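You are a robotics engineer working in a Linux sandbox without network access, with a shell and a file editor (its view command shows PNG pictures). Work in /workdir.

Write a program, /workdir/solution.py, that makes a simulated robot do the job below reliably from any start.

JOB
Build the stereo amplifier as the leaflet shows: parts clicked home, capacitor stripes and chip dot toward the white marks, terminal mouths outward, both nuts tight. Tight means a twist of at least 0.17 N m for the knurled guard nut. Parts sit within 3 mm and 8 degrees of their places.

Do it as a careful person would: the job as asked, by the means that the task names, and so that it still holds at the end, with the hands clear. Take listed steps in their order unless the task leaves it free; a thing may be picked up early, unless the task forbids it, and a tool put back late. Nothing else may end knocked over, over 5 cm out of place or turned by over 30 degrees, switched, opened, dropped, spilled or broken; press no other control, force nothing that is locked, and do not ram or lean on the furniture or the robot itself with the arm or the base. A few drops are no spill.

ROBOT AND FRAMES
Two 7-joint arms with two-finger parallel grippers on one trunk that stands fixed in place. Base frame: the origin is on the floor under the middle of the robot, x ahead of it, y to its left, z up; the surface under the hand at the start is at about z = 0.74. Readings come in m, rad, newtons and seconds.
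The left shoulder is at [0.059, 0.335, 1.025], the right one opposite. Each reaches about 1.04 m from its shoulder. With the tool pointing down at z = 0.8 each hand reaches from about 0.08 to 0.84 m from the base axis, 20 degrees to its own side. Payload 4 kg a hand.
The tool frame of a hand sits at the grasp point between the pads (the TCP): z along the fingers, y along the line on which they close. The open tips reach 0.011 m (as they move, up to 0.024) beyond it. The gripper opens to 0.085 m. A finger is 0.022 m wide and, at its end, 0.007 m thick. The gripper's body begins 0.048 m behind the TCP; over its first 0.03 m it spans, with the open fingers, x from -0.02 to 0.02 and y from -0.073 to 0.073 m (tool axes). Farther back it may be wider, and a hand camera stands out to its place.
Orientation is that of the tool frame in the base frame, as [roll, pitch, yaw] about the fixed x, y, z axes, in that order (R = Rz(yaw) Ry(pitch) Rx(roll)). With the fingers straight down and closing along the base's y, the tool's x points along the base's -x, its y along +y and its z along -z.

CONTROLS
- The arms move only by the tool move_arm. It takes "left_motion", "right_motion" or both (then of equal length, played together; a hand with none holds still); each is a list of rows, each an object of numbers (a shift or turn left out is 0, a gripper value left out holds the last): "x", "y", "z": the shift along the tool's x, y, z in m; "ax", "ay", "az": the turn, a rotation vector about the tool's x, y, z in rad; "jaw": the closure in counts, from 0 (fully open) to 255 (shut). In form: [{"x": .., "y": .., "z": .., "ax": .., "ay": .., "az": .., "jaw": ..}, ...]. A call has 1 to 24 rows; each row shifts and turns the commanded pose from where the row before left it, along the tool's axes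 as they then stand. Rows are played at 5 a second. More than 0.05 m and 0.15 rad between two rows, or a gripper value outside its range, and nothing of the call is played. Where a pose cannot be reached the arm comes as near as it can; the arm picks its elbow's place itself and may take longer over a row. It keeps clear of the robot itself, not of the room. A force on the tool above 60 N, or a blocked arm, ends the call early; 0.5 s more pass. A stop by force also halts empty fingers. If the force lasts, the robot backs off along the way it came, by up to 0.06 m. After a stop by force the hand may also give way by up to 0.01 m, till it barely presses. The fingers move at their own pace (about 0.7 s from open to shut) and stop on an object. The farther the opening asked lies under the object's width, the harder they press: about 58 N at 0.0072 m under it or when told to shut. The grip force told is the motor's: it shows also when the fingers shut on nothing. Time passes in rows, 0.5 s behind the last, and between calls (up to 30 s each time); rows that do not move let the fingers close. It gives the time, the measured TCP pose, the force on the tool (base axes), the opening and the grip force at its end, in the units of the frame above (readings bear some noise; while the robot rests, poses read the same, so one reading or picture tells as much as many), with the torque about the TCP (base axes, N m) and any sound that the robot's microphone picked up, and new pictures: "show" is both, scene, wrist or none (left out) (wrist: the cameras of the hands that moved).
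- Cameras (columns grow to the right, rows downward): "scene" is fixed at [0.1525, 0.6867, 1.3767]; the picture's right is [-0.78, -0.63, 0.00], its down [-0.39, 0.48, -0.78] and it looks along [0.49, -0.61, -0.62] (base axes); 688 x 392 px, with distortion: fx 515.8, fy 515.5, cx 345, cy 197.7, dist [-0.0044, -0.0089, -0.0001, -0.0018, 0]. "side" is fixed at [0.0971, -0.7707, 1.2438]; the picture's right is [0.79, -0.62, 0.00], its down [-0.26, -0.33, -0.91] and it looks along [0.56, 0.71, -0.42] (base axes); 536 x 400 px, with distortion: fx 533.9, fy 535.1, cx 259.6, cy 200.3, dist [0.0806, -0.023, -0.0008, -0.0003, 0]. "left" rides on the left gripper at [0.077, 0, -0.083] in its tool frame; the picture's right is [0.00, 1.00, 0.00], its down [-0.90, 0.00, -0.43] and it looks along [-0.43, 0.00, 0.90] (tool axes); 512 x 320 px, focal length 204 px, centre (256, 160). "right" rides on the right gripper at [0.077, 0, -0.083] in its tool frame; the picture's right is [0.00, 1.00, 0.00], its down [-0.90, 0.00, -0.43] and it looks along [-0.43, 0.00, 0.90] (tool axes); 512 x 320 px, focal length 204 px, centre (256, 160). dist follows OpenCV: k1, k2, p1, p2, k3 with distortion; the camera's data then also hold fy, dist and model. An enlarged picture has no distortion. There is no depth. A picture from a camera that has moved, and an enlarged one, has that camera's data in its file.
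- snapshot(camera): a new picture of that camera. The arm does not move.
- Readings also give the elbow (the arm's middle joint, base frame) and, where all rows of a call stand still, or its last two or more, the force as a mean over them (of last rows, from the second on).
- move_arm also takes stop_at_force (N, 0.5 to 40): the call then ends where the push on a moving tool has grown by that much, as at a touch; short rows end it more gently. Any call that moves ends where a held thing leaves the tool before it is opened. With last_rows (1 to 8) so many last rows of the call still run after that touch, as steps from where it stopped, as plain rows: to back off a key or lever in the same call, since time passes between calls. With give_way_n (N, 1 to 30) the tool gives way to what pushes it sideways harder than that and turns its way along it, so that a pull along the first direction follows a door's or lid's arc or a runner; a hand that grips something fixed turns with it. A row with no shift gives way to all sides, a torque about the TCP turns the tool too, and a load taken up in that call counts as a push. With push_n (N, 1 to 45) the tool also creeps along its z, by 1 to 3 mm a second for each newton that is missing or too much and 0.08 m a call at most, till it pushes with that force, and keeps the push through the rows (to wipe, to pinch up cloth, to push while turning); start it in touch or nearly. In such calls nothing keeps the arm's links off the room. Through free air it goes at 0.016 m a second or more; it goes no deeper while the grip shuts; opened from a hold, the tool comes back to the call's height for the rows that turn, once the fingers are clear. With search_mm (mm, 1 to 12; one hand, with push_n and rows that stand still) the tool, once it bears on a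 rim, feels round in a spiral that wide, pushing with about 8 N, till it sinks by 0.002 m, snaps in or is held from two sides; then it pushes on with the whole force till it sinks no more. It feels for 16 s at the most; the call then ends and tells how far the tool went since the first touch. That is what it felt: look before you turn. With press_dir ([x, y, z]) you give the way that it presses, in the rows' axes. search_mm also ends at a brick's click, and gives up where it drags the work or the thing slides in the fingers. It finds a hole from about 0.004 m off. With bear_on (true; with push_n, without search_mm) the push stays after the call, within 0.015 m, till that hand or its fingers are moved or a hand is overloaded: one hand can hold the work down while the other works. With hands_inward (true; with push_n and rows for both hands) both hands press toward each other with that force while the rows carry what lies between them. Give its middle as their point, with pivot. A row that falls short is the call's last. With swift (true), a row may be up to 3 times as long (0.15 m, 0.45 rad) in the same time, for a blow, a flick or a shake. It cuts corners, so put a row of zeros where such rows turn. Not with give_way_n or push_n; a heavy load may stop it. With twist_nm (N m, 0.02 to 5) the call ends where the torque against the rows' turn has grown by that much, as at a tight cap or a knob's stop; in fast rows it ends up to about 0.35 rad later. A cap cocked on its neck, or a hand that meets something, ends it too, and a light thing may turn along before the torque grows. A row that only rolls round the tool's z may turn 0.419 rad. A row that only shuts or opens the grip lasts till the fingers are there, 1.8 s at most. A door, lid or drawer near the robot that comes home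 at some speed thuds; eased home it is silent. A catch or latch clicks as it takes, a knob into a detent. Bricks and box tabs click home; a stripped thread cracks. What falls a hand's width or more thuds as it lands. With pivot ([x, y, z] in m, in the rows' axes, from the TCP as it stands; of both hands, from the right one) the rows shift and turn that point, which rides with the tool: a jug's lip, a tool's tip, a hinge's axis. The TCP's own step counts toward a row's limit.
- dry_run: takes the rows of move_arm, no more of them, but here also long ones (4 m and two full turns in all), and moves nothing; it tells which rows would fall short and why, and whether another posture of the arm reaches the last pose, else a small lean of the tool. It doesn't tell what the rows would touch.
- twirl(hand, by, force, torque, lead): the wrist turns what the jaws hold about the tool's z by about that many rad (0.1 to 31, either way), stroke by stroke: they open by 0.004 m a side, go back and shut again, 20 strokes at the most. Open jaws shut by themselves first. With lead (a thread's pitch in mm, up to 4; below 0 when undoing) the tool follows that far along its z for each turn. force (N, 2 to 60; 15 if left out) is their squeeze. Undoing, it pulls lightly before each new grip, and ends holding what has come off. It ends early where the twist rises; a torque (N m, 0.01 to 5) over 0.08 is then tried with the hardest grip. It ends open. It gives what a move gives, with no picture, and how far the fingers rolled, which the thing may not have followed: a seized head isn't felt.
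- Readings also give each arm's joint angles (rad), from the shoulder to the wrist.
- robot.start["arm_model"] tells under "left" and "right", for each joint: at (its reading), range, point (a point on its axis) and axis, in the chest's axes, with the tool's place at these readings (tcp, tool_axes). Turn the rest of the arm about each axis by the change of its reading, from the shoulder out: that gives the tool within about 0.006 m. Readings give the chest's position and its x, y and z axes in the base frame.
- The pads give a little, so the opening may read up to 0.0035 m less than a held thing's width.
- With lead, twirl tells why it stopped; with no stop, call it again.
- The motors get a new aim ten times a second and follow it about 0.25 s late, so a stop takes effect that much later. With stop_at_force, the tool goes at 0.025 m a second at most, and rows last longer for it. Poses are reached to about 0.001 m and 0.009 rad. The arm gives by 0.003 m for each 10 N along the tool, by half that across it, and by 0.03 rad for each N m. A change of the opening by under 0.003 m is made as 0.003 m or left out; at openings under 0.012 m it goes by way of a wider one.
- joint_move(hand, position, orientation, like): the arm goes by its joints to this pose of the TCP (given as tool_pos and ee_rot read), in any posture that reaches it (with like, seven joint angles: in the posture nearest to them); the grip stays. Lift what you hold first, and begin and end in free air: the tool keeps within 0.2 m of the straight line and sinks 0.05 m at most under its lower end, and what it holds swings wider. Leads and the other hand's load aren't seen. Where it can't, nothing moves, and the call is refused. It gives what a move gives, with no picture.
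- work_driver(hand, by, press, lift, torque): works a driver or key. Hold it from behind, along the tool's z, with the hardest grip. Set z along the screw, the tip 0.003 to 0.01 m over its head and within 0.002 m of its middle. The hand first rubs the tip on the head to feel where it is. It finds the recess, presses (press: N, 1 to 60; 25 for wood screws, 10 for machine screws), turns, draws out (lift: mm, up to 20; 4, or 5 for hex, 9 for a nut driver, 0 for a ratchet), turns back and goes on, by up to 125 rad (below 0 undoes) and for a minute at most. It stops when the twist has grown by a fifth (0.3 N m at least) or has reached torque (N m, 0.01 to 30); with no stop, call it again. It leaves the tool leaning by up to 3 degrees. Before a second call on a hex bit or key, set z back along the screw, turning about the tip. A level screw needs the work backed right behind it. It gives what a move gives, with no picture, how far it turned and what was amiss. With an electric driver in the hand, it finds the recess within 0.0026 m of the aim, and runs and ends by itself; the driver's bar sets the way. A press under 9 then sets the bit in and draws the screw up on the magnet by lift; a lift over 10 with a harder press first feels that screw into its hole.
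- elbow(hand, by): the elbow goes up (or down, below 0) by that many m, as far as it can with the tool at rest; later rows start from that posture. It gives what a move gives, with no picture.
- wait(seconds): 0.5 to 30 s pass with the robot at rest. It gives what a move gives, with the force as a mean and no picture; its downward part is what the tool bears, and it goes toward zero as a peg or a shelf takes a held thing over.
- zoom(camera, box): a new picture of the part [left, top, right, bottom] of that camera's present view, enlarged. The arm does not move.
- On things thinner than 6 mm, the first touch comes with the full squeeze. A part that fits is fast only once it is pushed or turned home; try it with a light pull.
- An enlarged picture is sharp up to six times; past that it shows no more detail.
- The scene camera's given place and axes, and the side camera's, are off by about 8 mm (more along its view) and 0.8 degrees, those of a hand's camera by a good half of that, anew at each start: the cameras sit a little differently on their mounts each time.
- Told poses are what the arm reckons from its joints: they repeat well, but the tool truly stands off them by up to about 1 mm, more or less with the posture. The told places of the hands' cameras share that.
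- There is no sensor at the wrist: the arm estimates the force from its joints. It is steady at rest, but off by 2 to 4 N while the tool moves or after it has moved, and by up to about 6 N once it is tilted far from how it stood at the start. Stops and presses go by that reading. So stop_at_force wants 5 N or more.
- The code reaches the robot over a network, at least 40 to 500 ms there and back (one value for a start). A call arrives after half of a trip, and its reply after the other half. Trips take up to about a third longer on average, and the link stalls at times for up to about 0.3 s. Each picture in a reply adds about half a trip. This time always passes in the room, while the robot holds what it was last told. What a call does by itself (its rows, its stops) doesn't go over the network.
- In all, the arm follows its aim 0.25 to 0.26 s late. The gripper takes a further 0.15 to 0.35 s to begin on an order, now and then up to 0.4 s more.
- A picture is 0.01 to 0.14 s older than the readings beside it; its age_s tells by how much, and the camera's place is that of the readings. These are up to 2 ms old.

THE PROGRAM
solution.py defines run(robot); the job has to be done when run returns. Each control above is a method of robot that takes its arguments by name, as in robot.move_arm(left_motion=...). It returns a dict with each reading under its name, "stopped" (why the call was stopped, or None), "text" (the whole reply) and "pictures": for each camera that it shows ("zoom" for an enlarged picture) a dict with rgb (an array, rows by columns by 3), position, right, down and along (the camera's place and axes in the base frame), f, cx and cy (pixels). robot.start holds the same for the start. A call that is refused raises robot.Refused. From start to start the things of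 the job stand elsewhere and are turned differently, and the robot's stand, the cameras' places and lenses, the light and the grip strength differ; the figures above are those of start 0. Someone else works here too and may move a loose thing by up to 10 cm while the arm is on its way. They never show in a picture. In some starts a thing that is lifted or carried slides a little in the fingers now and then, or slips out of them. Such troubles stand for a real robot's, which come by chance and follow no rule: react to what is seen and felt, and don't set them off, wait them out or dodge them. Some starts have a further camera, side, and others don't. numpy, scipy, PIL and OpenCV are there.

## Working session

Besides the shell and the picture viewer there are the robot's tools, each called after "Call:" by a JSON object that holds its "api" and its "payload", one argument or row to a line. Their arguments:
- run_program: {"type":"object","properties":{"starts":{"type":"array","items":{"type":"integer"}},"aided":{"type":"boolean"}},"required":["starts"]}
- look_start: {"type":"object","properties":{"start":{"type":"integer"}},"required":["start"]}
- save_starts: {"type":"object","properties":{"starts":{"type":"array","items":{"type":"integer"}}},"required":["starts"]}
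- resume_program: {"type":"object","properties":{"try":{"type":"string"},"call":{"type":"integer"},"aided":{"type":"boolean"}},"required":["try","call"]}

Start 0 reads:
time_s: 0.0
left_tool_pos: [0.5035, 0.2047, 1.0358]
left_ee_rot: [-3.141, 0.0, -3.142]
left_force: [0.0, 0.0, 0.0]
left_ft_torque: [0.0, -0.01, 0.0]
left_gripper_width: 0.0853
left_grasp_force: 0.1
left_joint angles: [-0.255, 0.511, -0.869, 1.4, 0.389, 1.407, 2.529]
left_elbow: [0.253, 0.3879, 1.3939]
right_tool_pos: [0.4744, -0.2643, 1.0377]
right_ee_rot: [-3.14, 0.002, -3.14]
right_force: [0.5, 0.1, 0.0]
right_ft_torque: [-0.03, 0.07, 0.02]
right_gripper_width: 0.0853
right_grasp_force: 0.0
right_joint angles: [-0.524, 0.454, -1.026, 1.532, 0.394, 1.377, 2.608]
right_elbow: [0.212, -0.4271, 1.405]
chest position: [0.0001, -0.0001, 1.0247]
chest axes: [[1.0, 0.0004, 0.0], [-0.0004, 1.0, 0.0], [0.0, 0.0, 1.0]]
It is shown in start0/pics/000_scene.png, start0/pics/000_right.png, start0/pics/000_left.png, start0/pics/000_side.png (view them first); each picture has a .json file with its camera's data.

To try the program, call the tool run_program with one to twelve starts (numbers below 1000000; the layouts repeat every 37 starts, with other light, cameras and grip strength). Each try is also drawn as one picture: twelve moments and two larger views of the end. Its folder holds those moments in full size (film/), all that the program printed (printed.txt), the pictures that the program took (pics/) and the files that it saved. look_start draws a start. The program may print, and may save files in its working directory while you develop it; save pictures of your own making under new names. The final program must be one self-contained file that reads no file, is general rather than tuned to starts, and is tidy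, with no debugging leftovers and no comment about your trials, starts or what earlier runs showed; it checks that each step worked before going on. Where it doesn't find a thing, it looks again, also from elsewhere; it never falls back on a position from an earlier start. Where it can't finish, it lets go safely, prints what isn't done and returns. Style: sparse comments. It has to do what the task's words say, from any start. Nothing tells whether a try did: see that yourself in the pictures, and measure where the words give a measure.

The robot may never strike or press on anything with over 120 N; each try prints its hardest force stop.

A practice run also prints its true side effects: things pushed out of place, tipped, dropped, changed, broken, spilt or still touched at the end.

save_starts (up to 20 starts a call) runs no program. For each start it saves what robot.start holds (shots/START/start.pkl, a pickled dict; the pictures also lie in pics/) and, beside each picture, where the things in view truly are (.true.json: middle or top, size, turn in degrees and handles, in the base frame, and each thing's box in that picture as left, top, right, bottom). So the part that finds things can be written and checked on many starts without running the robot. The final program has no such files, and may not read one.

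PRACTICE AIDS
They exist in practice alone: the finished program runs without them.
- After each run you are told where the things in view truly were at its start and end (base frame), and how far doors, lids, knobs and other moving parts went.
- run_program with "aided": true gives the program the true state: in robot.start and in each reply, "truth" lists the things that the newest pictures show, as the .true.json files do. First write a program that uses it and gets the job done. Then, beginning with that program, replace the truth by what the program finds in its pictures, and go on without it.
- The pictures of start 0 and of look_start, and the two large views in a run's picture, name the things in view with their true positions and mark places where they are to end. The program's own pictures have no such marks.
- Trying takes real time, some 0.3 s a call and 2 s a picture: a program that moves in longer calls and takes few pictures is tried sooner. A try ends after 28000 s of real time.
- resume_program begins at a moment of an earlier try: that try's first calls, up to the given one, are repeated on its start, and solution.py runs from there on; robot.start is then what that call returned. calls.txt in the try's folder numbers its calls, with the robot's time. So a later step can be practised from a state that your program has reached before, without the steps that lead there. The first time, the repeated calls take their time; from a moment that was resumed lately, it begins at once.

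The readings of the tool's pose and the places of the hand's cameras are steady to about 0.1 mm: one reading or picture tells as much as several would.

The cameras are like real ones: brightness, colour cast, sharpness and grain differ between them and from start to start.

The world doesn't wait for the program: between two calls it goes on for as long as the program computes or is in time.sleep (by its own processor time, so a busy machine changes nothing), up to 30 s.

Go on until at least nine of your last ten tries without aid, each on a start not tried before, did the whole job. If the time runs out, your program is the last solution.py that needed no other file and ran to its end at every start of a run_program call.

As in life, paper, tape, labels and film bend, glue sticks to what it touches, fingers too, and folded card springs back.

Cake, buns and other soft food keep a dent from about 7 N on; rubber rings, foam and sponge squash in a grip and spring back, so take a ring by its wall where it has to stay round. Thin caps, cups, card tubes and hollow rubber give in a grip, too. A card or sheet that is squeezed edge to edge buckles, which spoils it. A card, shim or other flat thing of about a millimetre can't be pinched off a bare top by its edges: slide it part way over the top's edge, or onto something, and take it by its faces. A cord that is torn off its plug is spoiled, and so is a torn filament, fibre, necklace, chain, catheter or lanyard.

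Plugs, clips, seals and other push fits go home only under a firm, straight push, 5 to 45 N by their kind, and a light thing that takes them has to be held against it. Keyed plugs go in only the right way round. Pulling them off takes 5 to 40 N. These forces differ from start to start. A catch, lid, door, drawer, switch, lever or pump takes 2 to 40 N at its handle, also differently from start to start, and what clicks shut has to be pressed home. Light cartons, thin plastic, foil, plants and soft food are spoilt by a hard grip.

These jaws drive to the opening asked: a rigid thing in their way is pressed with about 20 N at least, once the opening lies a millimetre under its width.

```bash
cd /workdir; ls -laR . | head -50; nproc; free -g; python3 -V
```

```text
.:
total 16
drwxr-xr-x  4 agent agent 4096 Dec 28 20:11 .
drwxr-xr-x 22 root  root  4096 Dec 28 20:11 ..
drwxr-xr-x  2 agent agent 4096 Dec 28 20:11 pics
drwxr-xr-x  3 agent agent 4096 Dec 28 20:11 start0

./pics:
total 8
drwxr-xr-x 2 agent agent 4096 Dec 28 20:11 .
drwxr-xr-x 4 agent agent 4096 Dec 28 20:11 ..

./start0:
total 12
drwxr-xr-x 3 agent agent 4096 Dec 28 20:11 .
drwxr-xr-x 4 agent agent 4096 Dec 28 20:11 ..
drwxr-xr-x 2 agent agent 4096 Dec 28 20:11 pics

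./start0/pics:
total 1188
drwxr-xr-x 2 agent agent   4096 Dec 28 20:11 .
drwxr-xr-x 3 agent agent   4096 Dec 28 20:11 ..
-rw-r--r-- 1 agent agent    195 Jan  1  1970 000_left.json
-rw-r--r-- 1 agent agent 222485 Jan  1  1970 000_left.png
-rw-r--r-- 1 agent agent    196 Jan  1  1970 000_right.json
-rw-r--r-- 1 agent agent 237479 Jan  1  1970 000_right.png
-rw-r--r-- 1 agent agent    279 Jan  1  1970 000_scene.json
-rw-r--r-- 1 agent agent 431141 Jan  1  1970 000_scene.png
-rw-r--r-- 1 agent agent    278 Jan  1  1970 000_side.json
-rw-r--r-- 1 agent agent 290999 Jan  1  1970 000_side.png
2
               total        used        free      shared  buff/cache   available
Mem:               3           0           3           0           0           3
Swap:              0           0           0
Python 3.13.15
```

View /workdir/start0/pics/000_scene.png

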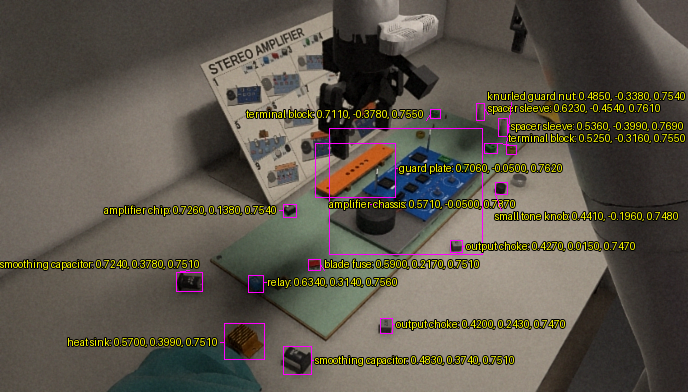

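View /workdir/start0/pics/000_right.png

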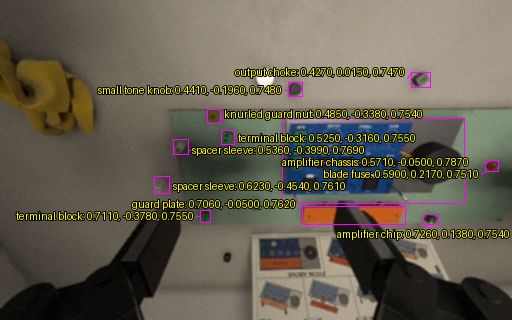

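View /workdir/start0/pics/000_left.png

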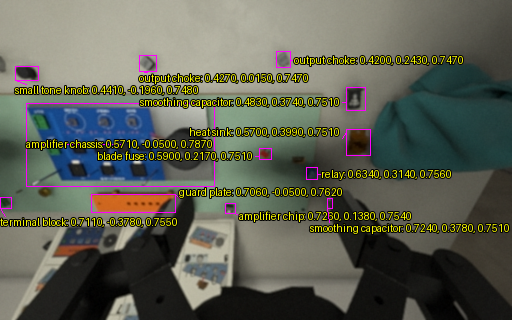

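View /workdir/start0/pics/000_side.png

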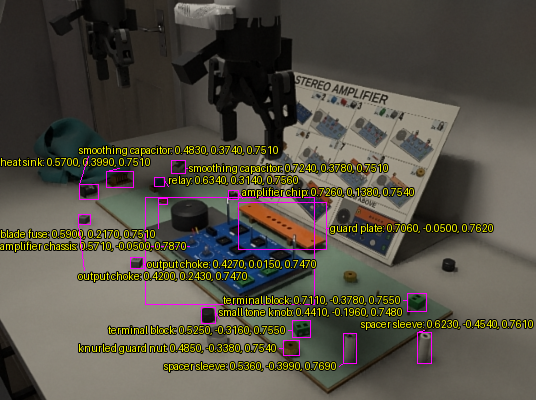

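Call:
{"api": "save_starts", "payload": {
  "starts": [0,1,2,3,4,5,6,7,8,9,10,11,12,13,14,15,16,17,18,19]
}}

```text
shots/0: start.pkl, pics/000_scene.true.json, pics/000_right.true.json, pics/000_left.true.json, pics/000_side.true.json
shots/1: start.pkl, pics/000_scene.true.json, pics/000_right.true.json, pics/000_left.true.json, pics/000_side.true.json
shots/2: start.pkl, pics/000_scene.true.json, pics/000_right.true.json, pics/000_left.true.json, pics/000_side.true.json
shots/3: start.pkl, pics/000_scene.true.json, pics/000_right.true.json, pics/000_left.true.json, pics/000_side.true.json
shots/4: start.pkl, pics/000_scene.true.json, pics/000_right.true.json, pics/000_left.true.json, pics/000_side.true.json
shots/5: start.pkl, pics/000_scene.true.json, pics/000_right.true.json, pics/000_left.true.json, pics/000_side.true.json
shots/6: start.pkl, pics/000_scene.true.json, pics/000_right.true.json, pics/000_left.true.json, pics/000_side.true.json
shots/7: start.pkl, pics/000_scene.true.json, pics/000_right.true.json, pics/000_left.true.json, pics/000_side.true.json
shots/8: start.pkl, pics/000_scene.true.json, pics/000_right.true.json, pics/000_left.true.json, pics/000_side.true.json
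shots/9: start.pkl, pics/000_scene.true.json, pics/000_right.true.json, pics/000_left.true.json, pics/000_side.true.json
shots/10: start.pkl, pics/000_scene.true.json, pics/000_right.true.json, pics/000_left.true.json, pics/000_side.true.json
shots/11: start.pkl, pics/000_scene.true.json, pics/000_right.true.json, pics/000_left.true.json, pics/000_side.true.json
shots/12: start.pkl, pics/000_scene.true.json, pics/000_right.true.json, pics/000_left.true.json, pics/000_side.true.json
shots/13: start.pkl, pics/000_scene.true.json, pics/000_right.true.json, pics/000_left.true.json, pics/000_side.true.json
shots/14: start.pkl, pics/000_scene.true.json, pics/000_right.true.json, pics/000_left.true.json, pics/000_side.true.json
shots/15: start.pkl, pics/000_scene.true.json, pics/000_right.true.json, pics/000_left.true.json, pics/000_side.true.json
shots/16: start.pkl, pics/000_scene.true.json, pics/000_right.true.json, pics/000_left.true.json, pics/000_side.true.json
shots/17: start.pkl, pics/000_scene.true.json, pics/000_right.true.json, pics/000_left.true.json, pics/000_side.true.json
shots/18: start.pkl, pics/000_scene.true.json, pics/000_right.true.json, pics/000_left.true.json, pics/000_side.true.json
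shots/19: start.pkl, pics/000_scene.true.json, pics/000_right.true.json, pics/000_left.true.json, pics/000_side.true.json
```

```bash
cd /workdir; cat start0/pics/*.json; python3 -c "
import cv2, scipy, numpy, PIL; print(cv2.__version__, scipy.__version__, numpy.__version__, PIL.__version__)"; pip list 2>/dev/null; which gcc g++ cc
```

```text
{"position": [0.4266, 0.2047, 1.1187], "right": [0.001, 1.0, 0.0002], "down": [0.9028, -0.0009, 0.4299], "along": [0.4299, -0.0002, -0.9028], "f": 203.7, "cx": 256.0, "cy": 160.0, "age_s": 0.038}{"position": [0.3984, -0.2641, 1.121], "right": [0.0001, 1.0, -0.0009], "down": [0.9027, 0.0003, 0.4302], "along": [0.4302, -0.0009, -0.9027], "f": 203.7, "cx": 256.0, "cy": 160.0, "age_s": 0.046}{"position": [0.1525, 0.6867, 1.3767], "right": [-0.776, -0.6308, 0.0], "down": [-0.3914, 0.4815, -0.7842], "along": [0.4946, -0.6085, -0.6206], "f": 515.8, "cx": 345.0, "cy": 197.7, "fy": 515.5, "dist": [-0.0044, -0.0089, -0.0001, -0.0018, 0], "model": "radial", "age_s": 0.041}{"position": [0.0971, -0.7707, 1.2438], "right": [0.7865, -0.6176, 0.0], "down": [-0.2589, -0.3297, -0.9079], "along": [0.5607, 0.7141, -0.4192], "f": 533.9, "cx": 259.6, "cy": 200.3, "fy": 535.1, "dist": [0.0806, -0.023, -0.0008, -0.0003, 0], "model": "radial", "age_s": 0.013}4.12.0 1.16.1 2.3.5 12.3.0which: no gcc in (/usr/local/sbin:/usr/local/bin:/usr/sbin:/usr/bin:/sbin:/bin)
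which: no g++ in (/usr/local/sbin:/usr/local/bin:/usr/sbin:/usr/bin:/sbin:/bin)
which: no cc in (/usr/local/sbin:/usr/local/bin:/usr/sbin:/usr/bin:/sbin:/bin)
```

```bash
cd /workdir; ls -R shots/0; cat shots/0/pics/000_scene.true.json; echo; python3 -c "
import pickle
s=pickle.load(open('shots/0/start.pkl','rb'))
for k,v in s.items():
    if k=='pictures':
        for c,p in v.items(): print(c,{a:(b if a!='rgb' else b.shape) for a,b in p.items()})
    else: print(k,repr(v))
"
```

```text
shots/0:
pics
start.pkl

shots/0/pics:
000_left.json
000_left.png
000_left.true.json
000_right.json
000_right.png
000_right.true.json
000_scene.json
000_scene.png
000_scene.true.json
000_side.json
000_side.png
000_side.true.json
{"time_s": 0.0, "things": [{"name": "amplifier chassis", "centre": [0.571, -0.05, 0.787], "size": [0.318, 0.16, 0.079], "yaw": -90.0, "tilt": 0, "foot_top_z": [0.748, 0.827], "box": [329, 128, 482, 254]}, {"name": "spacer sleeve", "centre": [0.623, -0.454, 0.761], "size": [0.013, 0.013, 0.042], "yaw": -113.0, "tilt": 0, "foot_top_z": [0.74, 0.782], "box": [476, 103, 484, 120]}, {"name": "spacer sleeve", "centre": [0.536, -0.399, 0.769], "size": [0.013, 0.013, 0.042], "yaw": 8.0, "tilt": 0, "foot_top_z": [0.748, 0.79], "box": [498, 118, 507, 136]}, {"name": "heat sink", "centre": [0.57, 0.399, 0.751], "size": [0.054, 0.03, 0.022], "yaw": 2.0, "tilt": 0, "foot_top_z": [0.74, 0.762], "box": [224, 323, 264, 359]}, {"name": "guard plate", "centre": [0.706, -0.05, 0.762], "size": [0.218, 0.046, 0.005], "yaw": -90.0, "tilt": 0, "foot_top_z": [0.76, 0.765], "box": [315, 143, 395, 197]}, {"name": "amplifier chip", "centre": [0.726, 0.138, 0.754], "size": [0.02, 0.016, 0.012], "yaw": 82.0, "tilt": 0, "foot_top_z": [0.748, 0.76], "box": [283, 204, 296, 217]}, {"name": "relay",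 "centre": [0.634, 0.314, 0.756], "size": [0.019, 0.016, 0.016], "yaw": -11.0, "tilt": 0, "foot_top_z": [0.748, 0.763], "box": [248, 275, 263, 292]}, {"name": "blade fuse", "centre": [0.59, 0.217, 0.751], "size": [0.019, 0.005, 0.019], "yaw": 55.0, "tilt": 90, "foot_top_z": [0.748, 0.753], "box": [308, 259, 320, 270]}, {"name": "smoothing capacitor", "centre": [0.724, 0.378, 0.751], "size": [0.023, 0.023, 0.034], "yaw": -146.0, "tilt": 91, "foot_top_z": [0.739, 0.763], "box": [176, 272, 202, 291]}, {"name": "output choke", "centre": [0.427, 0.015, 0.747], "size": [0.017, 0.017, 0.014], "yaw": 133.0, "tilt": 0, "foot_top_z": [0.74, 0.754], "box": [450, 240, 462, 252]}, {"name": "terminal block", "centre": [0.711, -0.378, 0.755], "size": [0.014, 0.02, 0.018], "yaw": -114.0, "tilt": 90, "foot_top_z": [0.748, 0.762], "box": [430, 109, 440, 118]}, {"name": "small tone knob", "centre": [0.441, -0.196, 0.748], "size": [0.021, 0.021, 0.017], "yaw": -104.0, "tilt": 0, "foot_top_z": [0.74, 0.757], "box": [495, 182, 507, 194]}, {"name": "knurled guard nut", "centre": [0.485, -0.338, 0.754], "size": [0.022, 0.022, 0.013], "yaw": 131.0, "tilt": 0, "foot_top_z": [0.748, 0.761], "box": [506, 145, 516, 154]}, {"name": "smoothing capacitor", "centre": [0.483, 0.374, 0.751], "size": [0.023, 0.023, 0.034], "yaw": 8.0, "tilt": 91, "foot_top_z": [0.739, 0.763], "box": [283, 346, 311, 374]}, {"name": "output choke", "centre": [0.42, 0.243, 0.747], "size": [0.017, 0.017, 0.014], "yaw": -55.0, "tilt": 0, "foot_top_z": [0.74, 0.754], "box": [380, 318, 392, 333]}, {"name": "terminal block", "centre": [0.525, -0.316, 0.755], "size": [0.014, 0.02, 0.018], "yaw": 99.0, "tilt": 90, "foot_top_z": [0.748, 0.762], "box": [484, 143, 497, 153]}]}
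stopped None
text 'time_s: 0.0\nleft_tool_pos: [0.5035, 0.2047, 1.0358]\nleft_ee_rot: [-3.141, 0.0, -3.142]\nleft_force: [0.0, 0.0, 0.0]\nleft_ft_torque: [0.0, -0.01, 0.0]\nleft_gripper_width: 0.0853\nleft_grasp_force: 0.1\nleft_joint angles: [-0.255, 0.511, -0.869, 1.4, 0.389, 1.407, 2.529]\nleft_elbow: [0.253, 0.3879, 1.3939]\nright_tool_pos: [0.4744, -0.2643, 1.0377]\nright_ee_rot: [-3.14, 0.002, -3.14]\nright_force: [0.5, 0.1, 0.0]\nright_ft_torque: [-0.03, 0.07, 0.02]\nright_gripper_width: 0.0853\nright_grasp_force: 0.0\nright_joint angles: [-0.524, 0.454, -1.026, 1.532, 0.394, 1.377, 2.608]\nright_elbow: [0.212, -0.4271, 1.405]\nchest position: [0.0001, -0.0001, 1.0247]\nchest axes: [[1.0, 0.0004, 0.0], [-0.0004, 1.0, 0.0], [0.0, 0.0, 1.0]]'
time_s 0.0
left_tool_pos [0.5035, 0.2047, 1.0358]
left_ee_rot [-3.141, 0.0, -3.142]
left_force [0.0, 0.0, 0.0]
left_ft_torque [0.0, -0.01, 0.0]
left_gripper_width 0.0853
left_grasp_force 0.1
left_joint angles [-0.255, 0.511, -0.869, 1.4, 0.389, 1.407, 2.529]
left_elbow [0.253, 0.3879, 1.3939]
right_tool_pos [0.4744, -0.2643, 1.0377]
right_ee_rot [-3.14, 0.002, -3.14]
right_force [0.5, 0.1, 0.0]
right_ft_torque [-0.03, 0.07, 0.02]
right_gripper_width 0.0853
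right_grasp_force 0.0
right_joint angles [-0.524, 0.454, -1.026, 1.532, 0.394, 1.377, 2.608]
right_elbow [0.212, -0.4271, 1.405]
chest position [0.0001, -0.0001, 1.0247]
chest axes [[1.0, 0.0004, 0.0], [-0.0004, 1.0, 0.0], [0.0, 0.0, 1.0]]
scene {'position': array([0.1525, 0.6867, 1.3767]), 'right': array([-0.776 , -0.6308,  0.    ]), 'down': array([-0.3914,  0.4815, -0.7842]), 'along': array([ 0.4946, -0.6085, -0.6206]), 'f': 515.8, 'cx': 345.0, 'cy': 197.7, 'fy': 515.5, 'dist': array([-0.0044, -0.0089, -0.0001, -0.0018,  0.    ]), 'model': 'radial', 'age_s': 0.041, 'rgb': (392, 688, 3)}
right {'position': array([ 0.3984, -0.2641,  1.121 ]), 'right': array([ 1.e-04,  1.e+00, -9.e-04]), 'down': array([9.027e-01, 3.000e-04, 4.302e-01]), 'along': array([ 4.302e-01, -9.000e-04, -9.027e-01]), 'f': 203.7, 'cx': 256.0, 'cy': 160.0, 'age_s': 0.046, 'rgb': (320, 512, 3)}
left {'position': array([0.4266, 0.2047, 1.1187]), 'right': array([1.e-03, 1.e+00, 2.e-04]), 'down': array([ 9.028e-01, -9.000e-04,  4.299e-01]), 'along': array([ 4.299e-01, -2.000e-04, -9.028e-01]), 'f': 203.7, 'cx': 256.0, 'cy': 160.0, 'age_s': 0.038, 'rgb': (320, 512, 3)}
side {'position': array([ 0.0971, -0.7707,  1.2438]), 'right': array([ 0.7865, -0.6176,  0.    ]), 'down': array([-0.2589, -0.3297, -0.9079]), 'along': array([ 0.5607,  0.7141, -0.4192]), 'f': 533.9, 'cx': 259.6, 'cy': 200.3, 'fy': 535.1, 'dist': array([ 0.0806, -0.023 , -0.0008, -0.0003,  0.    ]), 'model': 'radial', 'age_s': 0.013, 'rgb': (400, 536, 3)}
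arm_model {'left': {'at': [-0.25464, 0.51121, -0.869, 1.39993, 0.38851, 1.40656, 2.52881], 'range': [[-3.05433, 3.05433], [-2.19911, 2.19911], [-3.05433, 3.05433], [0.03491, 2.53073], [-3.05433, 3.05433], [-2.04204, 2.04204], [-3.05433, 3.05433]], 'point': [[0.06, 0.33, -0.1284], [0.0586, 0.3352, 0.0], [0.1566, 0.3673, 0.1835], [0.2532, 0.3882, 0.3694], [0.4183, 0.2648, 0.3378], [0.5037, 0.2046, 0.3205], [0.5037, 0.2044, 0.1531]], 'axis': [[0.0, 0.0, -1.0], [-0.252, 0.9677, 0.0], [0.4734, 0.1233, 0.8722], [0.4819, 0.7926, -0.3736], [0.8071, -0.5675, -0.1629], [0.5752, 0.818, 0.0002], [0.0006, -0.0002, -1.0]], 'slides': [False, False, False, False, False, False, False], 'tcp': [0.5038, 0.2044, 0.011], 'tool_axes': [[-1.0, 0.0, -0.0006], [0.0, 1.0, -0.0002], [0.0006, -0.0002, -1.0]]}, 'right': {'at': [-0.52273, 0.45413, -1.02678, 1.5317, 0.39392, 1.37776, 2.60735], 'range': [[-3.05433, 3.05433], [-2.19911, 2.19911], [-3.05433, 3.05433], [0.03491, 2.53073], [-3.05433, 3.05433], [-2.04204, 2.04204], [-3.05433, 3.05433]], 'point': [[0.06, -0.33, -0.1284], [0.0573, -0.3347, 0.0], [0.1341, -0.3863, 0.1891], [0.2115, -0.427, 0.3805], [0.3849, -0.3175, 0.3429], [0.4742, -0.2643, 0.3226], [0.4743, -0.2644, 0.1552]], 'axis': [[0.0, 0.0, 1.0], [0.4993, 0.8664, 0.0], [-0.3801, 0.219, -0.8987], [-0.4078, 0.8324, 0.3753], [-0.8444, -0.5002, 0.1917], [-0.5099, 0.8603, -0.0015], [-0.0009, 0.0012, 1.0]], 'slides': [False, False, False, False, False, False, False], 'tcp': [0.4744, -0.2646, 0.0131], 'tool_axes': [[-1.0, -0.0007, -0.0009], [-0.0007, 1.0, -0.0012], [0.0009, -0.0012, -1.0]]}}
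```

Call:
{"api": "save_starts", "payload": {
  "starts": [20,21,22,23,24,25,26,27,28,29,30,31,32,33,34,35,36]
}}

```text
shots/20: start.pkl, pics/000_scene.true.json, pics/000_right.true.json, pics/000_left.true.json, pics/000_side.true.json
shots/21: start.pkl, pics/000_scene.true.json, pics/000_right.true.json, pics/000_left.true.json, pics/000_side.true.json
shots/22: start.pkl, pics/000_scene.true.json, pics/000_right.true.json, pics/000_left.true.json, pics/000_side.true.json
shots/23: start.pkl, pics/000_scene.true.json, pics/000_right.true.json, pics/000_left.true.json, pics/000_side.true.json
shots/24: start.pkl, pics/000_scene.true.json, pics/000_right.true.json, pics/000_left.true.json, pics/000_side.true.json
shots/25: start.pkl, pics/000_scene.true.json, pics/000_right.true.json, pics/000_left.true.json, pics/000_side.true.json
shots/26: start.pkl, pics/000_scene.true.json, pics/000_right.true.json, pics/000_left.true.json, pics/000_side.true.json
shots/27: start.pkl, pics/000_scene.true.json, pics/000_right.true.json, pics/000_left.true.json, pics/000_side.true.json
shots/28: start.pkl, pics/000_scene.true.json, pics/000_right.true.json, pics/000_left.true.json, pics/000_side.true.json
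shots/29: start.pkl, pics/000_scene.true.json, pics/000_right.true.json, pics/000_left.true.json, pics/000_side.true.json
shots/30: start.pkl, pics/000_scene.true.json, pics/000_right.true.json, pics/000_left.true.json, pics/000_side.true.json
shots/31: start.pkl, pics/000_scene.true.json, pics/000_right.true.json, pics/000_left.true.json, pics/000_side.true.json
shots/32: start.pkl, pics/000_scene.true.json, pics/000_right.true.json, pics/000_left.true.json, pics/000_side.true.json
shots/33: start.pkl, pics/000_scene.true.json, pics/000_right.true.json, pics/000_left.true.json, pics/000_side.true.json
shots/34: start.pkl, pics/000_scene.true.json, pics/000_right.true.json, pics/000_left.true.json, pics/000_side.true.json
shots/35: start.pkl, pics/000_scene.true.json, pics/000_right.true.json, pics/000_left.true.json, pics/000_side.true.json
shots/36: start.pkl, pics/000_scene.true.json, pics/000_right.true.json, pics/000_left.true.json, pics/000_side.true.json
```

```bash
cd /workdir; mkdir -p dev; cat > dev/common.py <<'EOF'
import json, glob, pickle, numpy as np, cv2
def truth(s):
    T={}
    for f in glob.glob(f'/workdir/shots/{s}/pics/*.true.json'):
        for t in json.load(open(f))['things']:
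            T[(t['name'],tuple(t['centre']))]=t
    return [T[k] for k in sorted(T)]
def start(s): return pickle.load(open(f'/workdir/shots/{s}/start.pkl','rb'))
EOF
cd dev; python3 -c "
from common import *
for s in range(6):
    print('---',s, start(s)['left_tool_pos'], start(s)['right_tool_pos'], list(start(s)['pictures']))
    for t in truth(s): print({k:v for k,v in t.items() if k!='box'})
"
python3 -c "
from common import *
s=start(0)
ims=[cv2.resize(s['pictures'][c]['rgb'][...,::-1],None,fx=2,fy=2,interpolation=cv2.INTER_CUBIC) for c in ['scene','side']]
cv2.imwrite('/tmp/a.png',ims[0]);cv2.imwrite('/tmp/b.png',ims[1])
"
```

```text
--- 0 [0.5035, 0.2047, 1.0358] [0.4744, -0.2643, 1.0377] ['scene', 'right', 'left', 'side']
{'name': 'amplifier chassis', 'centre': [0.571, -0.05, 0.787], 'size': [0.318, 0.16, 0.079], 'yaw': -90.0, 'tilt': 0, 'foot_top_z': [0.748, 0.827]}
{'name': 'amplifier chip', 'centre': [0.726, 0.138, 0.754], 'size': [0.02, 0.016, 0.012], 'yaw': 82.0, 'tilt': 0, 'foot_top_z': [0.748, 0.76]}
{'name': 'blade fuse', 'centre': [0.59, 0.217, 0.751], 'size': [0.019, 0.005, 0.019], 'yaw': 55.0, 'tilt': 90, 'foot_top_z': [0.748, 0.753]}
{'name': 'guard plate', 'centre': [0.706, -0.05, 0.762], 'size': [0.218, 0.046, 0.005], 'yaw': -90.0, 'tilt': 0, 'foot_top_z': [0.76, 0.765]}
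{'name': 'heat sink', 'centre': [0.57, 0.399, 0.751], 'size': [0.054, 0.03, 0.022], 'yaw': 2.0, 'tilt': 0, 'foot_top_z': [0.74, 0.762]}
{'name': 'knurled guard nut', 'centre': [0.485, -0.338, 0.754], 'size': [0.022, 0.022, 0.013], 'yaw': 131.0, 'tilt': 0, 'foot_top_z': [0.748, 0.761]}
{'name': 'output choke', 'centre': [0.42, 0.243, 0.747], 'size': [0.017, 0.017, 0.014], 'yaw': -55.0, 'tilt': 0, 'foot_top_z': [0.74, 0.754]}
{'name': 'output choke', 'centre': [0.427, 0.015, 0.747], 'size': [0.017, 0.017, 0.014], 'yaw': 133.0, 'tilt': 0, 'foot_top_z': [0.74, 0.754]}
{'name': 'relay', 'centre': [0.634, 0.314, 0.756], 'size': [0.019, 0.016, 0.016], 'yaw': -11.0, 'tilt': 0, 'foot_top_z': [0.748, 0.763]}
{'name': 'small tone knob', 'centre': [0.441, -0.196, 0.748], 'size': [0.021, 0.021, 0.017], 'yaw': -104.0, 'tilt': 0, 'foot_top_z': [0.74, 0.757]}
{'name': 'smoothing capacitor', 'centre': [0.483, 0.374, 0.751], 'size': [0.023, 0.023, 0.034], 'yaw': 8.0, 'tilt': 91, 'foot_top_z': [0.739, 0.763]}
{'name': 'smoothing capacitor', 'centre': [0.724, 0.378, 0.751], 'size': [0.023, 0.023, 0.034], 'yaw': -146.0, 'tilt': 91, 'foot_top_z': [0.739, 0.763]}
{'name': 'spacer sleeve', 'centre': [0.536, -0.399, 0.769], 'size': [0.013, 0.013, 0.042], 'yaw': 8.0, 'tilt': 0, 'foot_top_z': [0.748, 0.79]}
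{'name': 'spacer sleeve', 'centre': [0.623, -0.454, 0.761], 'size': [0.013, 0.013, 0.042], 'yaw': -113.0, 'tilt': 0, 'foot_top_z': [0.74, 0.782]}
{'name': 'terminal block', 'centre': [0.525, -0.316, 0.755], 'size': [0.014, 0.02, 0.018], 'yaw': 99.0, 'tilt': 90, 'foot_top_z': [0.748, 0.762]}
{'name': 'terminal block', 'centre': [0.711, -0.378, 0.755], 'size': [0.014, 0.02, 0.018], 'yaw': -114.0, 'tilt': 90, 'foot_top_z': [0.748, 0.762]}
--- 1 [0.4874, 0.2404, 1.067] [0.4189, -0.189, 1.0707] ['scene', 'right', 'left', 'side']
{'name': 'amplifier chassis', 'centre': [0.571, 0.1, 0.787], 'size': [0.318, 0.16, 0.079], 'yaw': -90.0, 'tilt': 0, 'foot_top_z': [0.748, 0.827]}
{'name': 'amplifier chip', 'centre': [0.758, 0.37, 0.746], 'size': [0.02, 0.016, 0.012], 'yaw': 120.0, 'tilt': 0, 'foot_top_z': [0.74, 0.752]}
{'name': 'blade fuse', 'centre': [0.469, 0.357, 0.747], 'size': [0.019, 0.005, 0.019], 'yaw': -53.0, 'tilt': 104, 'foot_top_z': [0.74, 0.755]}
{'name': 'guard plate', 'centre': [0.706, 0.1, 0.762], 'size': [0.218, 0.046, 0.005], 'yaw': -90.0, 'tilt': 0, 'foot_top_z': [0.76, 0.765]}
{'name': 'heat sink', 'centre': [0.831, 0.466, 0.751], 'size': [0.054, 0.03, 0.022], 'yaw': 180.0, 'tilt': 0, 'foot_top_z': [0.74, 0.762]}
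{'name': 'knurled guard nut', 'centre': [0.733, -0.343, 0.746], 'size': [0.022, 0.022, 0.013], 'yaw': 104.0, 'tilt': 0, 'foot_top_z': [0.74, 0.753]}
{'name': 'output choke', 'centre': [0.505, 0.514, 0.747], 'size': [0.017, 0.017, 0.014], 'yaw': -143.0, 'tilt': 0, 'foot_top_z': [0.74, 0.754]}
{'name': 'output choke', 'centre': [0.721, 0.312, 0.755], 'size': [0.017, 0.017, 0.014], 'yaw': -150.0, 'tilt': 0, 'foot_top_z': [0.748, 0.762]}
{'name': 'relay', 'centre': [0.827, 0.339, 0.748], 'size': [0.019, 0.016, 0.016], 'yaw': 30.0, 'tilt': 0, 'foot_top_z': [0.74, 0.755]}
{'name': 'small tone knob', 'centre': [0.481, -0.339, 0.748], 'size': [0.021, 0.021, 0.017], 'yaw': -1.0, 'tilt': 0, 'foot_top_z': [0.74, 0.757]}
{'name': 'smoothing capacitor', 'centre': [0.517, 0.385, 0.759], 'size': [0.023, 0.023, 0.034], 'yaw': -153.0, 'tilt': 91, 'foot_top_z': [0.747, 0.771]}
{'name': 'smoothing capacitor', 'centre': [0.656, 0.533, 0.751], 'size': [0.023, 0.023, 0.034], 'yaw': 12.0, 'tilt': 91, 'foot_top_z': [0.739, 0.763]}
{'name': 'spacer sleeve', 'centre': [0.555, -0.109, 0.769], 'size': [0.013, 0.013, 0.042], 'yaw': 169.0, 'tilt': 0, 'foot_top_z': [0.748, 0.79]}
{'name': 'spacer sleeve', 'centre': [0.65, -0.179, 0.769], 'size': [0.013, 0.013, 0.042], 'yaw': 150.0, 'tilt': 0, 'foot_top_z': [0.748, 0.79]}
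{'name': 'terminal block', 'centre': [0.381, -0.05, 0.747], 'size': [0.014, 0.02, 0.018], 'yaw': 131.0, 'tilt': 90, 'foot_top_z': [0.74, 0.754]}
{'name': 'terminal block', 'centre': [0.739, -0.24, 0.755], 'size': [0.014, 0.02, 0.018], 'yaw': -36.0, 'tilt': 90, 'foot_top_z': [0.748, 0.762]}
--- 2 [0.5083, 0.1899, 1.0244] [0.4667, -0.2787, 1.0238] ['scene', 'right', 'left', 'side']
{'name': 'amplifier chassis', 'centre': [0.571, -0.05, 0.787], 'size': [0.318, 0.16, 0.079], 'yaw': -90.0, 'tilt': 0, 'foot_top_z': [0.748, 0.827]}
{'name': 'amplifier chip', 'centre': [0.441, -0.161, 0.746], 'size': [0.02, 0.016, 0.012], 'yaw': -42.0, 'tilt': 0, 'foot_top_z': [0.74, 0.752]}
{'name': 'blade fuse', 'centre': [0.471, 0.164, 0.746], 'size': [0.019, 0.005, 0.019], 'yaw': -94.0, 'tilt': 116, 'foot_top_z': [0.74, 0.753]}
{'name': 'guard plate', 'centre': [0.706, -0.05, 0.762], 'size': [0.218, 0.046, 0.005], 'yaw': -90.0, 'tilt': 0, 'foot_top_z': [0.76, 0.765]}
{'name': 'heat sink', 'centre': [0.507, 0.308, 0.759], 'size': [0.054, 0.03, 0.022], 'yaw': 134.0, 'tilt': 0, 'foot_top_z': [0.748, 0.77]}
{'name': 'knurled guard nut', 'centre': [0.628, -0.388, 0.754], 'size': [0.022, 0.022, 0.013], 'yaw': -105.0, 'tilt': 0, 'foot_top_z': [0.748, 0.761]}
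{'name': 'output choke', 'centre': [0.586, 0.344, 0.748], 'size': [0.017, 0.017, 0.014], 'yaw': -96.0, 'tilt': 90, 'foot_top_z': [0.74, 0.757]}
{'name': 'output choke', 'centre': [0.725, 0.173, 0.755], 'size': [0.017, 0.017, 0.014], 'yaw': -161.0, 'tilt': 0, 'foot_top_z': [0.748, 0.762]}
{'name': 'relay', 'centre': [0.615, 0.382, 0.748], 'size': [0.019, 0.016, 0.016], 'yaw': 108.0, 'tilt': 0, 'foot_top_z': [0.74, 0.755]}
{'name': 'small tone knob', 'centre': [0.711, -0.22, 0.756], 'size': [0.021, 0.021, 0.017], 'yaw': -77.0, 'tilt': 0, 'foot_top_z': [0.748, 0.765]}
{'name': 'smoothing capacitor', 'centre': [0.536, 0.384, 0.751], 'size': [0.023, 0.023, 0.034], 'yaw': -5.0, 'tilt': 91, 'foot_top_z': [0.739, 0.763]}
{'name': 'smoothing capacitor', 'centre': [0.835, 0.272, 0.751], 'size': [0.023, 0.023, 0.034], 'yaw': -141.0, 'tilt': 91, 'foot_top_z': [0.739, 0.763]}
{'name': 'spacer sleeve', 'centre': [0.417, -0.457, 0.761], 'size': [0.013, 0.013, 0.042], 'yaw': -38.0, 'tilt': 0, 'foot_top_z': [0.74, 0.782]}
{'name': 'spacer sleeve', 'centre': [0.575, -0.264, 0.769], 'size': [0.013, 0.013, 0.042], 'yaw': 65.0, 'tilt': 0, 'foot_top_z': [0.748, 0.79]}
{'name': 'terminal block', 'centre': [0.607, -0.474, 0.747], 'size': [0.014, 0.02, 0.018], 'yaw': -13.0, 'tilt': 90, 'foot_top_z': [0.74, 0.754]}
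{'name': 'terminal block', 'centre': [0.772, -0.341, 0.747], 'size': [0.014, 0.02, 0.018], 'yaw': -8.0, 'tilt': 90, 'foot_top_z': [0.74, 0.754]}
--- 3 [0.3985, 0.2301, 1.0959] [0.4481, -0.1022, 1.0732] ['scene', 'right', 'left', 'side']
{'name': 'amplifier chassis', 'centre': [0.571, 0.15, 0.787], 'size': [0.318, 0.16, 0.079], 'yaw': -90.0, 'tilt': 0, 'foot_top_z': [0.748, 0.827]}
{'name': 'amplifier chip', 'centre': [0.556, 0.504, 0.754], 'size': [0.02, 0.016, 0.012], 'yaw': -163.0, 'tilt': 0, 'foot_top_z': [0.748, 0.76]}
{'name': 'blade fuse', 'centre': [0.397, 0.363, 0.743], 'size': [0.019, 0.005, 0.019], 'yaw': -15.0, 'tilt': 90, 'foot_top_z': [0.74, 0.745]}
{'name': 'guard plate', 'centre': [0.706, 0.15, 0.762], 'size': [0.218, 0.046, 0.005], 'yaw': -90.0, 'tilt': 0, 'foot_top_z': [0.76, 0.765]}
{'name': 'heat sink', 'centre': [0.624, 0.575, 0.751], 'size': [0.054, 0.03, 0.022], 'yaw': 3.0, 'tilt': 0, 'foot_top_z': [0.74, 0.762]}
{'name': 'knurled guard nut', 'centre': [0.665, -0.138, 0.754], 'size': [0.022, 0.022, 0.013], 'yaw': -72.0, 'tilt': 0, 'foot_top_z': [0.748, 0.761]}
{'name': 'output choke', 'centre': [0.67, 0.343, 0.755], 'size': [0.017, 0.017, 0.014], 'yaw': -70.0, 'tilt': 0, 'foot_top_z': [0.748, 0.762]}
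{'name': 'output choke', 'centre': [0.688, 0.585, 0.747], 'size': [0.017, 0.017, 0.014], 'yaw': 153.0, 'tilt': 0, 'foot_top_z': [0.74, 0.754]}
{'name': 'relay', 'centre': [0.566, 0.409, 0.756], 'size': [0.019, 0.016, 0.016], 'yaw': 170.0, 'tilt': 0, 'foot_top_z': [0.748, 0.763]}
{'name': 'small tone knob', 'centre': [0.414, -0.204, 0.748], 'size': [0.021, 0.021, 0.017], 'yaw': 4.0, 'tilt': 0, 'foot_top_z': [0.74, 0.757]}
{'name': 'smoothing capacitor', 'centre': [0.469, 0.35, 0.757], 'size': [0.023, 0.023, 0.034], 'yaw': 147.0, 'tilt': 114, 'foot_top_z': [0.737, 0.777]}
{'name': 'smoothing capacitor', 'centre': [0.72, 0.483, 0.759], 'size': [0.023, 0.023, 0.034], 'yaw': 151.0, 'tilt': 91, 'foot_top_z': [0.747, 0.771]}
{'name': 'spacer sleeve', 'centre': [0.531, -0.275, 0.761], 'size': [0.013, 0.013, 0.042], 'yaw': -121.0, 'tilt': 0, 'foot_top_z': [0.74, 0.782]}
{'name': 'spacer sleeve', 'centre': [0.681, -0.013, 0.769], 'size': [0.013, 0.013, 0.042], 'yaw': 143.0, 'tilt': 0, 'foot_top_z': [0.748, 0.79]}
{'name': 'terminal block', 'centre': [0.711, -0.143, 0.755], 'size': [0.014, 0.02, 0.018], 'yaw': 150.0, 'tilt': 90, 'foot_top_z': [0.748, 0.762]}
{'name': 'terminal block', 'centre': [0.806, -0.098, 0.747], 'size': [0.014, 0.02, 0.018], 'yaw': 44.0, 'tilt': 90, 'foot_top_z': [0.74, 0.754]}
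--- 4 [0.5078, 0.1929, 1.0396] [0.4798, -0.2549, 1.0124] ['scene', 'right', 'left', 'side']
{'name': 'amplifier chassis', 'centre': [0.621, -0.05, 0.787], 'size': [0.318, 0.16, 0.079], 'yaw': -90.0, 'tilt': 0, 'foot_top_z': [0.748, 0.827]}
{'name': 'amplifier chip', 'centre': [0.843, 0.256, 0.746], 'size': [0.02, 0.016, 0.012], 'yaw': -60.0, 'tilt': 0, 'foot_top_z': [0.74, 0.752]}
{'name': 'blade fuse', 'centre': [0.753, 0.377, 0.743], 'size': [0.019, 0.005, 0.019], 'yaw': -173.0, 'tilt': 90, 'foot_top_z': [0.74, 0.745]}
{'name': 'guard plate', 'centre': [0.756, -0.05, 0.762], 'size': [0.218, 0.046, 0.005], 'yaw': -90.0, 'tilt': 0, 'foot_top_z': [0.76, 0.765]}
{'name': 'heat sink', 'centre': [0.367, 0.105, 0.751], 'size': [0.054, 0.03, 0.022], 'yaw': -43.0, 'tilt': 0, 'foot_top_z': [0.74, 0.762]}
{'name': 'knurled guard nut', 'centre': [0.69, -0.431, 0.75], 'size': [0.022, 0.022, 0.013], 'yaw': 12.0, 'tilt': 90, 'foot_top_z': [0.736, 0.765]}
{'name': 'output choke', 'centre': [0.473, 0.302, 0.747], 'size': [0.017, 0.017, 0.014], 'yaw': 26.0, 'tilt': 0, 'foot_top_z': [0.74, 0.754]}
{'name': 'output choke', 'centre': [0.527, 0.299, 0.755], 'size': [0.017, 0.017, 0.014], 'yaw': 134.0, 'tilt': 0, 'foot_top_z': [0.748, 0.762]}
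{'name': 'relay', 'centre': [0.791, 0.186, 0.756], 'size': [0.019, 0.016, 0.016], 'yaw': 20.0, 'tilt': 0, 'foot_top_z': [0.748, 0.763]}
{'name': 'small tone knob', 'centre': [0.628, -0.395, 0.756], 'size': [0.021, 0.021, 0.017], 'yaw': 39.0, 'tilt': 0, 'foot_top_z': [0.748, 0.765]}
{'name': 'smoothing capacitor', 'centre': [0.581, 0.401, 0.751], 'size': [0.023, 0.023, 0.034], 'yaw': -170.0, 'tilt': 91, 'foot_top_z': [0.739, 0.763]}
{'name': 'smoothing capacitor', 'centre': [0.672, 0.388, 0.751], 'size': [0.023, 0.023, 0.034], 'yaw': -94.0, 'tilt': 91, 'foot_top_z': [0.739, 0.763]}
{'name': 'spacer sleeve', 'centre': [0.528, -0.308, 0.769], 'size': [0.013, 0.013, 0.042], 'yaw': -142.0, 'tilt': 0, 'foot_top_z': [0.748, 0.79]}
{'name': 'spacer sleeve', 'centre': [0.664, -0.371, 0.769], 'size': [0.013, 0.013, 0.042], 'yaw': 128.0, 'tilt': 0, 'foot_top_z': [0.748, 0.79]}
{'name': 'terminal block', 'centre': [0.756, -0.366, 0.755], 'size': [0.014, 0.02, 0.018], 'yaw': 165.0, 'tilt': 90, 'foot_top_z': [0.748, 0.762]}
{'name': 'terminal block', 'centre': [0.774, -0.433, 0.751], 'size': [0.014, 0.02, 0.018], 'yaw': -90.0, 'tilt': 78, 'foot_top_z': [0.74, 0.762]}
--- 5 [0.4234, 0.1793, 1.0941] [0.4234, -0.1805, 1.0921] ['scene', 'right', 'left', 'side']
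{'name': 'amplifier chassis', 'centre': [0.571, 0.15, 0.787], 'size': [0.318, 0.16, 0.079], 'yaw': -90.0, 'tilt': 0, 'foot_top_z': [0.748, 0.827]}
{'name': 'amplifier chip', 'centre': [0.456, 0.108, 0.748], 'size': [0.02, 0.016, 0.012], 'yaw': 121.0, 'tilt': 90, 'foot_top_z': [0.74, 0.756]}
{'name': 'blade fuse', 'centre': [0.638, 0.461, 0.751], 'size': [0.019, 0.005, 0.019], 'yaw': -36.0, 'tilt': 90, 'foot_top_z': [0.748, 0.753]}
{'name': 'guard plate', 'centre': [0.706, 0.15, 0.762], 'size': [0.218, 0.046, 0.005], 'yaw': -90.0, 'tilt': 0, 'foot_top_z': [0.76, 0.765]}
{'name': 'heat sink', 'centre': [0.43, 0.58, 0.751], 'size': [0.054, 0.03, 0.022], 'yaw': 50.0, 'tilt': 0, 'foot_top_z': [0.74, 0.762]}
{'name': 'knurled guard nut', 'centre': [0.639, -0.341, 0.746], 'size': [0.022, 0.022, 0.013], 'yaw': 14.0, 'tilt': 0, 'foot_top_z': [0.74, 0.753]}
{'name': 'output choke', 'centre': [0.506, 0.392, 0.755], 'size': [0.017, 0.017, 0.014], 'yaw': -163.0, 'tilt': 0, 'foot_top_z': [0.748, 0.762]}
{'name': 'output choke', 'centre': [0.642, 0.555, 0.747], 'size': [0.017, 0.017, 0.014], 'yaw': 116.0, 'tilt': 0, 'foot_top_z': [0.74, 0.754]}
{'name': 'relay', 'centre': [0.722, 0.511, 0.756], 'size': [0.019, 0.016, 0.016], 'yaw': -81.0, 'tilt': 0, 'foot_top_z': [0.748, 0.763]}
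{'name': 'small tone knob', 'centre': [0.722, -0.132, 0.756], 'size': [0.021, 0.021, 0.017], 'yaw': -99.0, 'tilt': 0, 'foot_top_z': [0.748, 0.765]}
{'name': 'smoothing capacitor', 'centre': [0.593, 0.534, 0.755], 'size': [0.023, 0.023, 0.034], 'yaw': 124.0, 'tilt': 76, 'foot_top_z': [0.74, 0.771]}
{'name': 'smoothing capacitor', 'centre': [0.654, 0.37, 0.759], 'size': [0.023, 0.023, 0.034], 'yaw': -149.0, 'tilt': 91, 'foot_top_z': [0.747, 0.771]}
{'name': 'spacer sleeve', 'centre': [0.356, -0.075, 0.761], 'size': [0.013, 0.013, 0.042], 'yaw': 143.0, 'tilt': 0, 'foot_top_z': [0.74, 0.782]}
{'name': 'spacer sleeve', 'centre': [0.602, -0.242, 0.761], 'size': [0.013, 0.013, 0.042], 'yaw': 104.0, 'tilt': 0, 'foot_top_z': [0.74, 0.782]}
{'name': 'terminal block', 'centre': [0.432, 0.01, 0.747], 'size': [0.014, 0.02, 0.018], 'yaw': -58.0, 'tilt': 90, 'foot_top_z': [0.74, 0.754]}
{'name': 'terminal block', 'centre': [0.605, -0.297, 0.747], 'size': [0.014, 0.02, 0.018], 'yaw': 59.0, 'tilt': 90, 'foot_top_z': [0.74, 0.754]}
```

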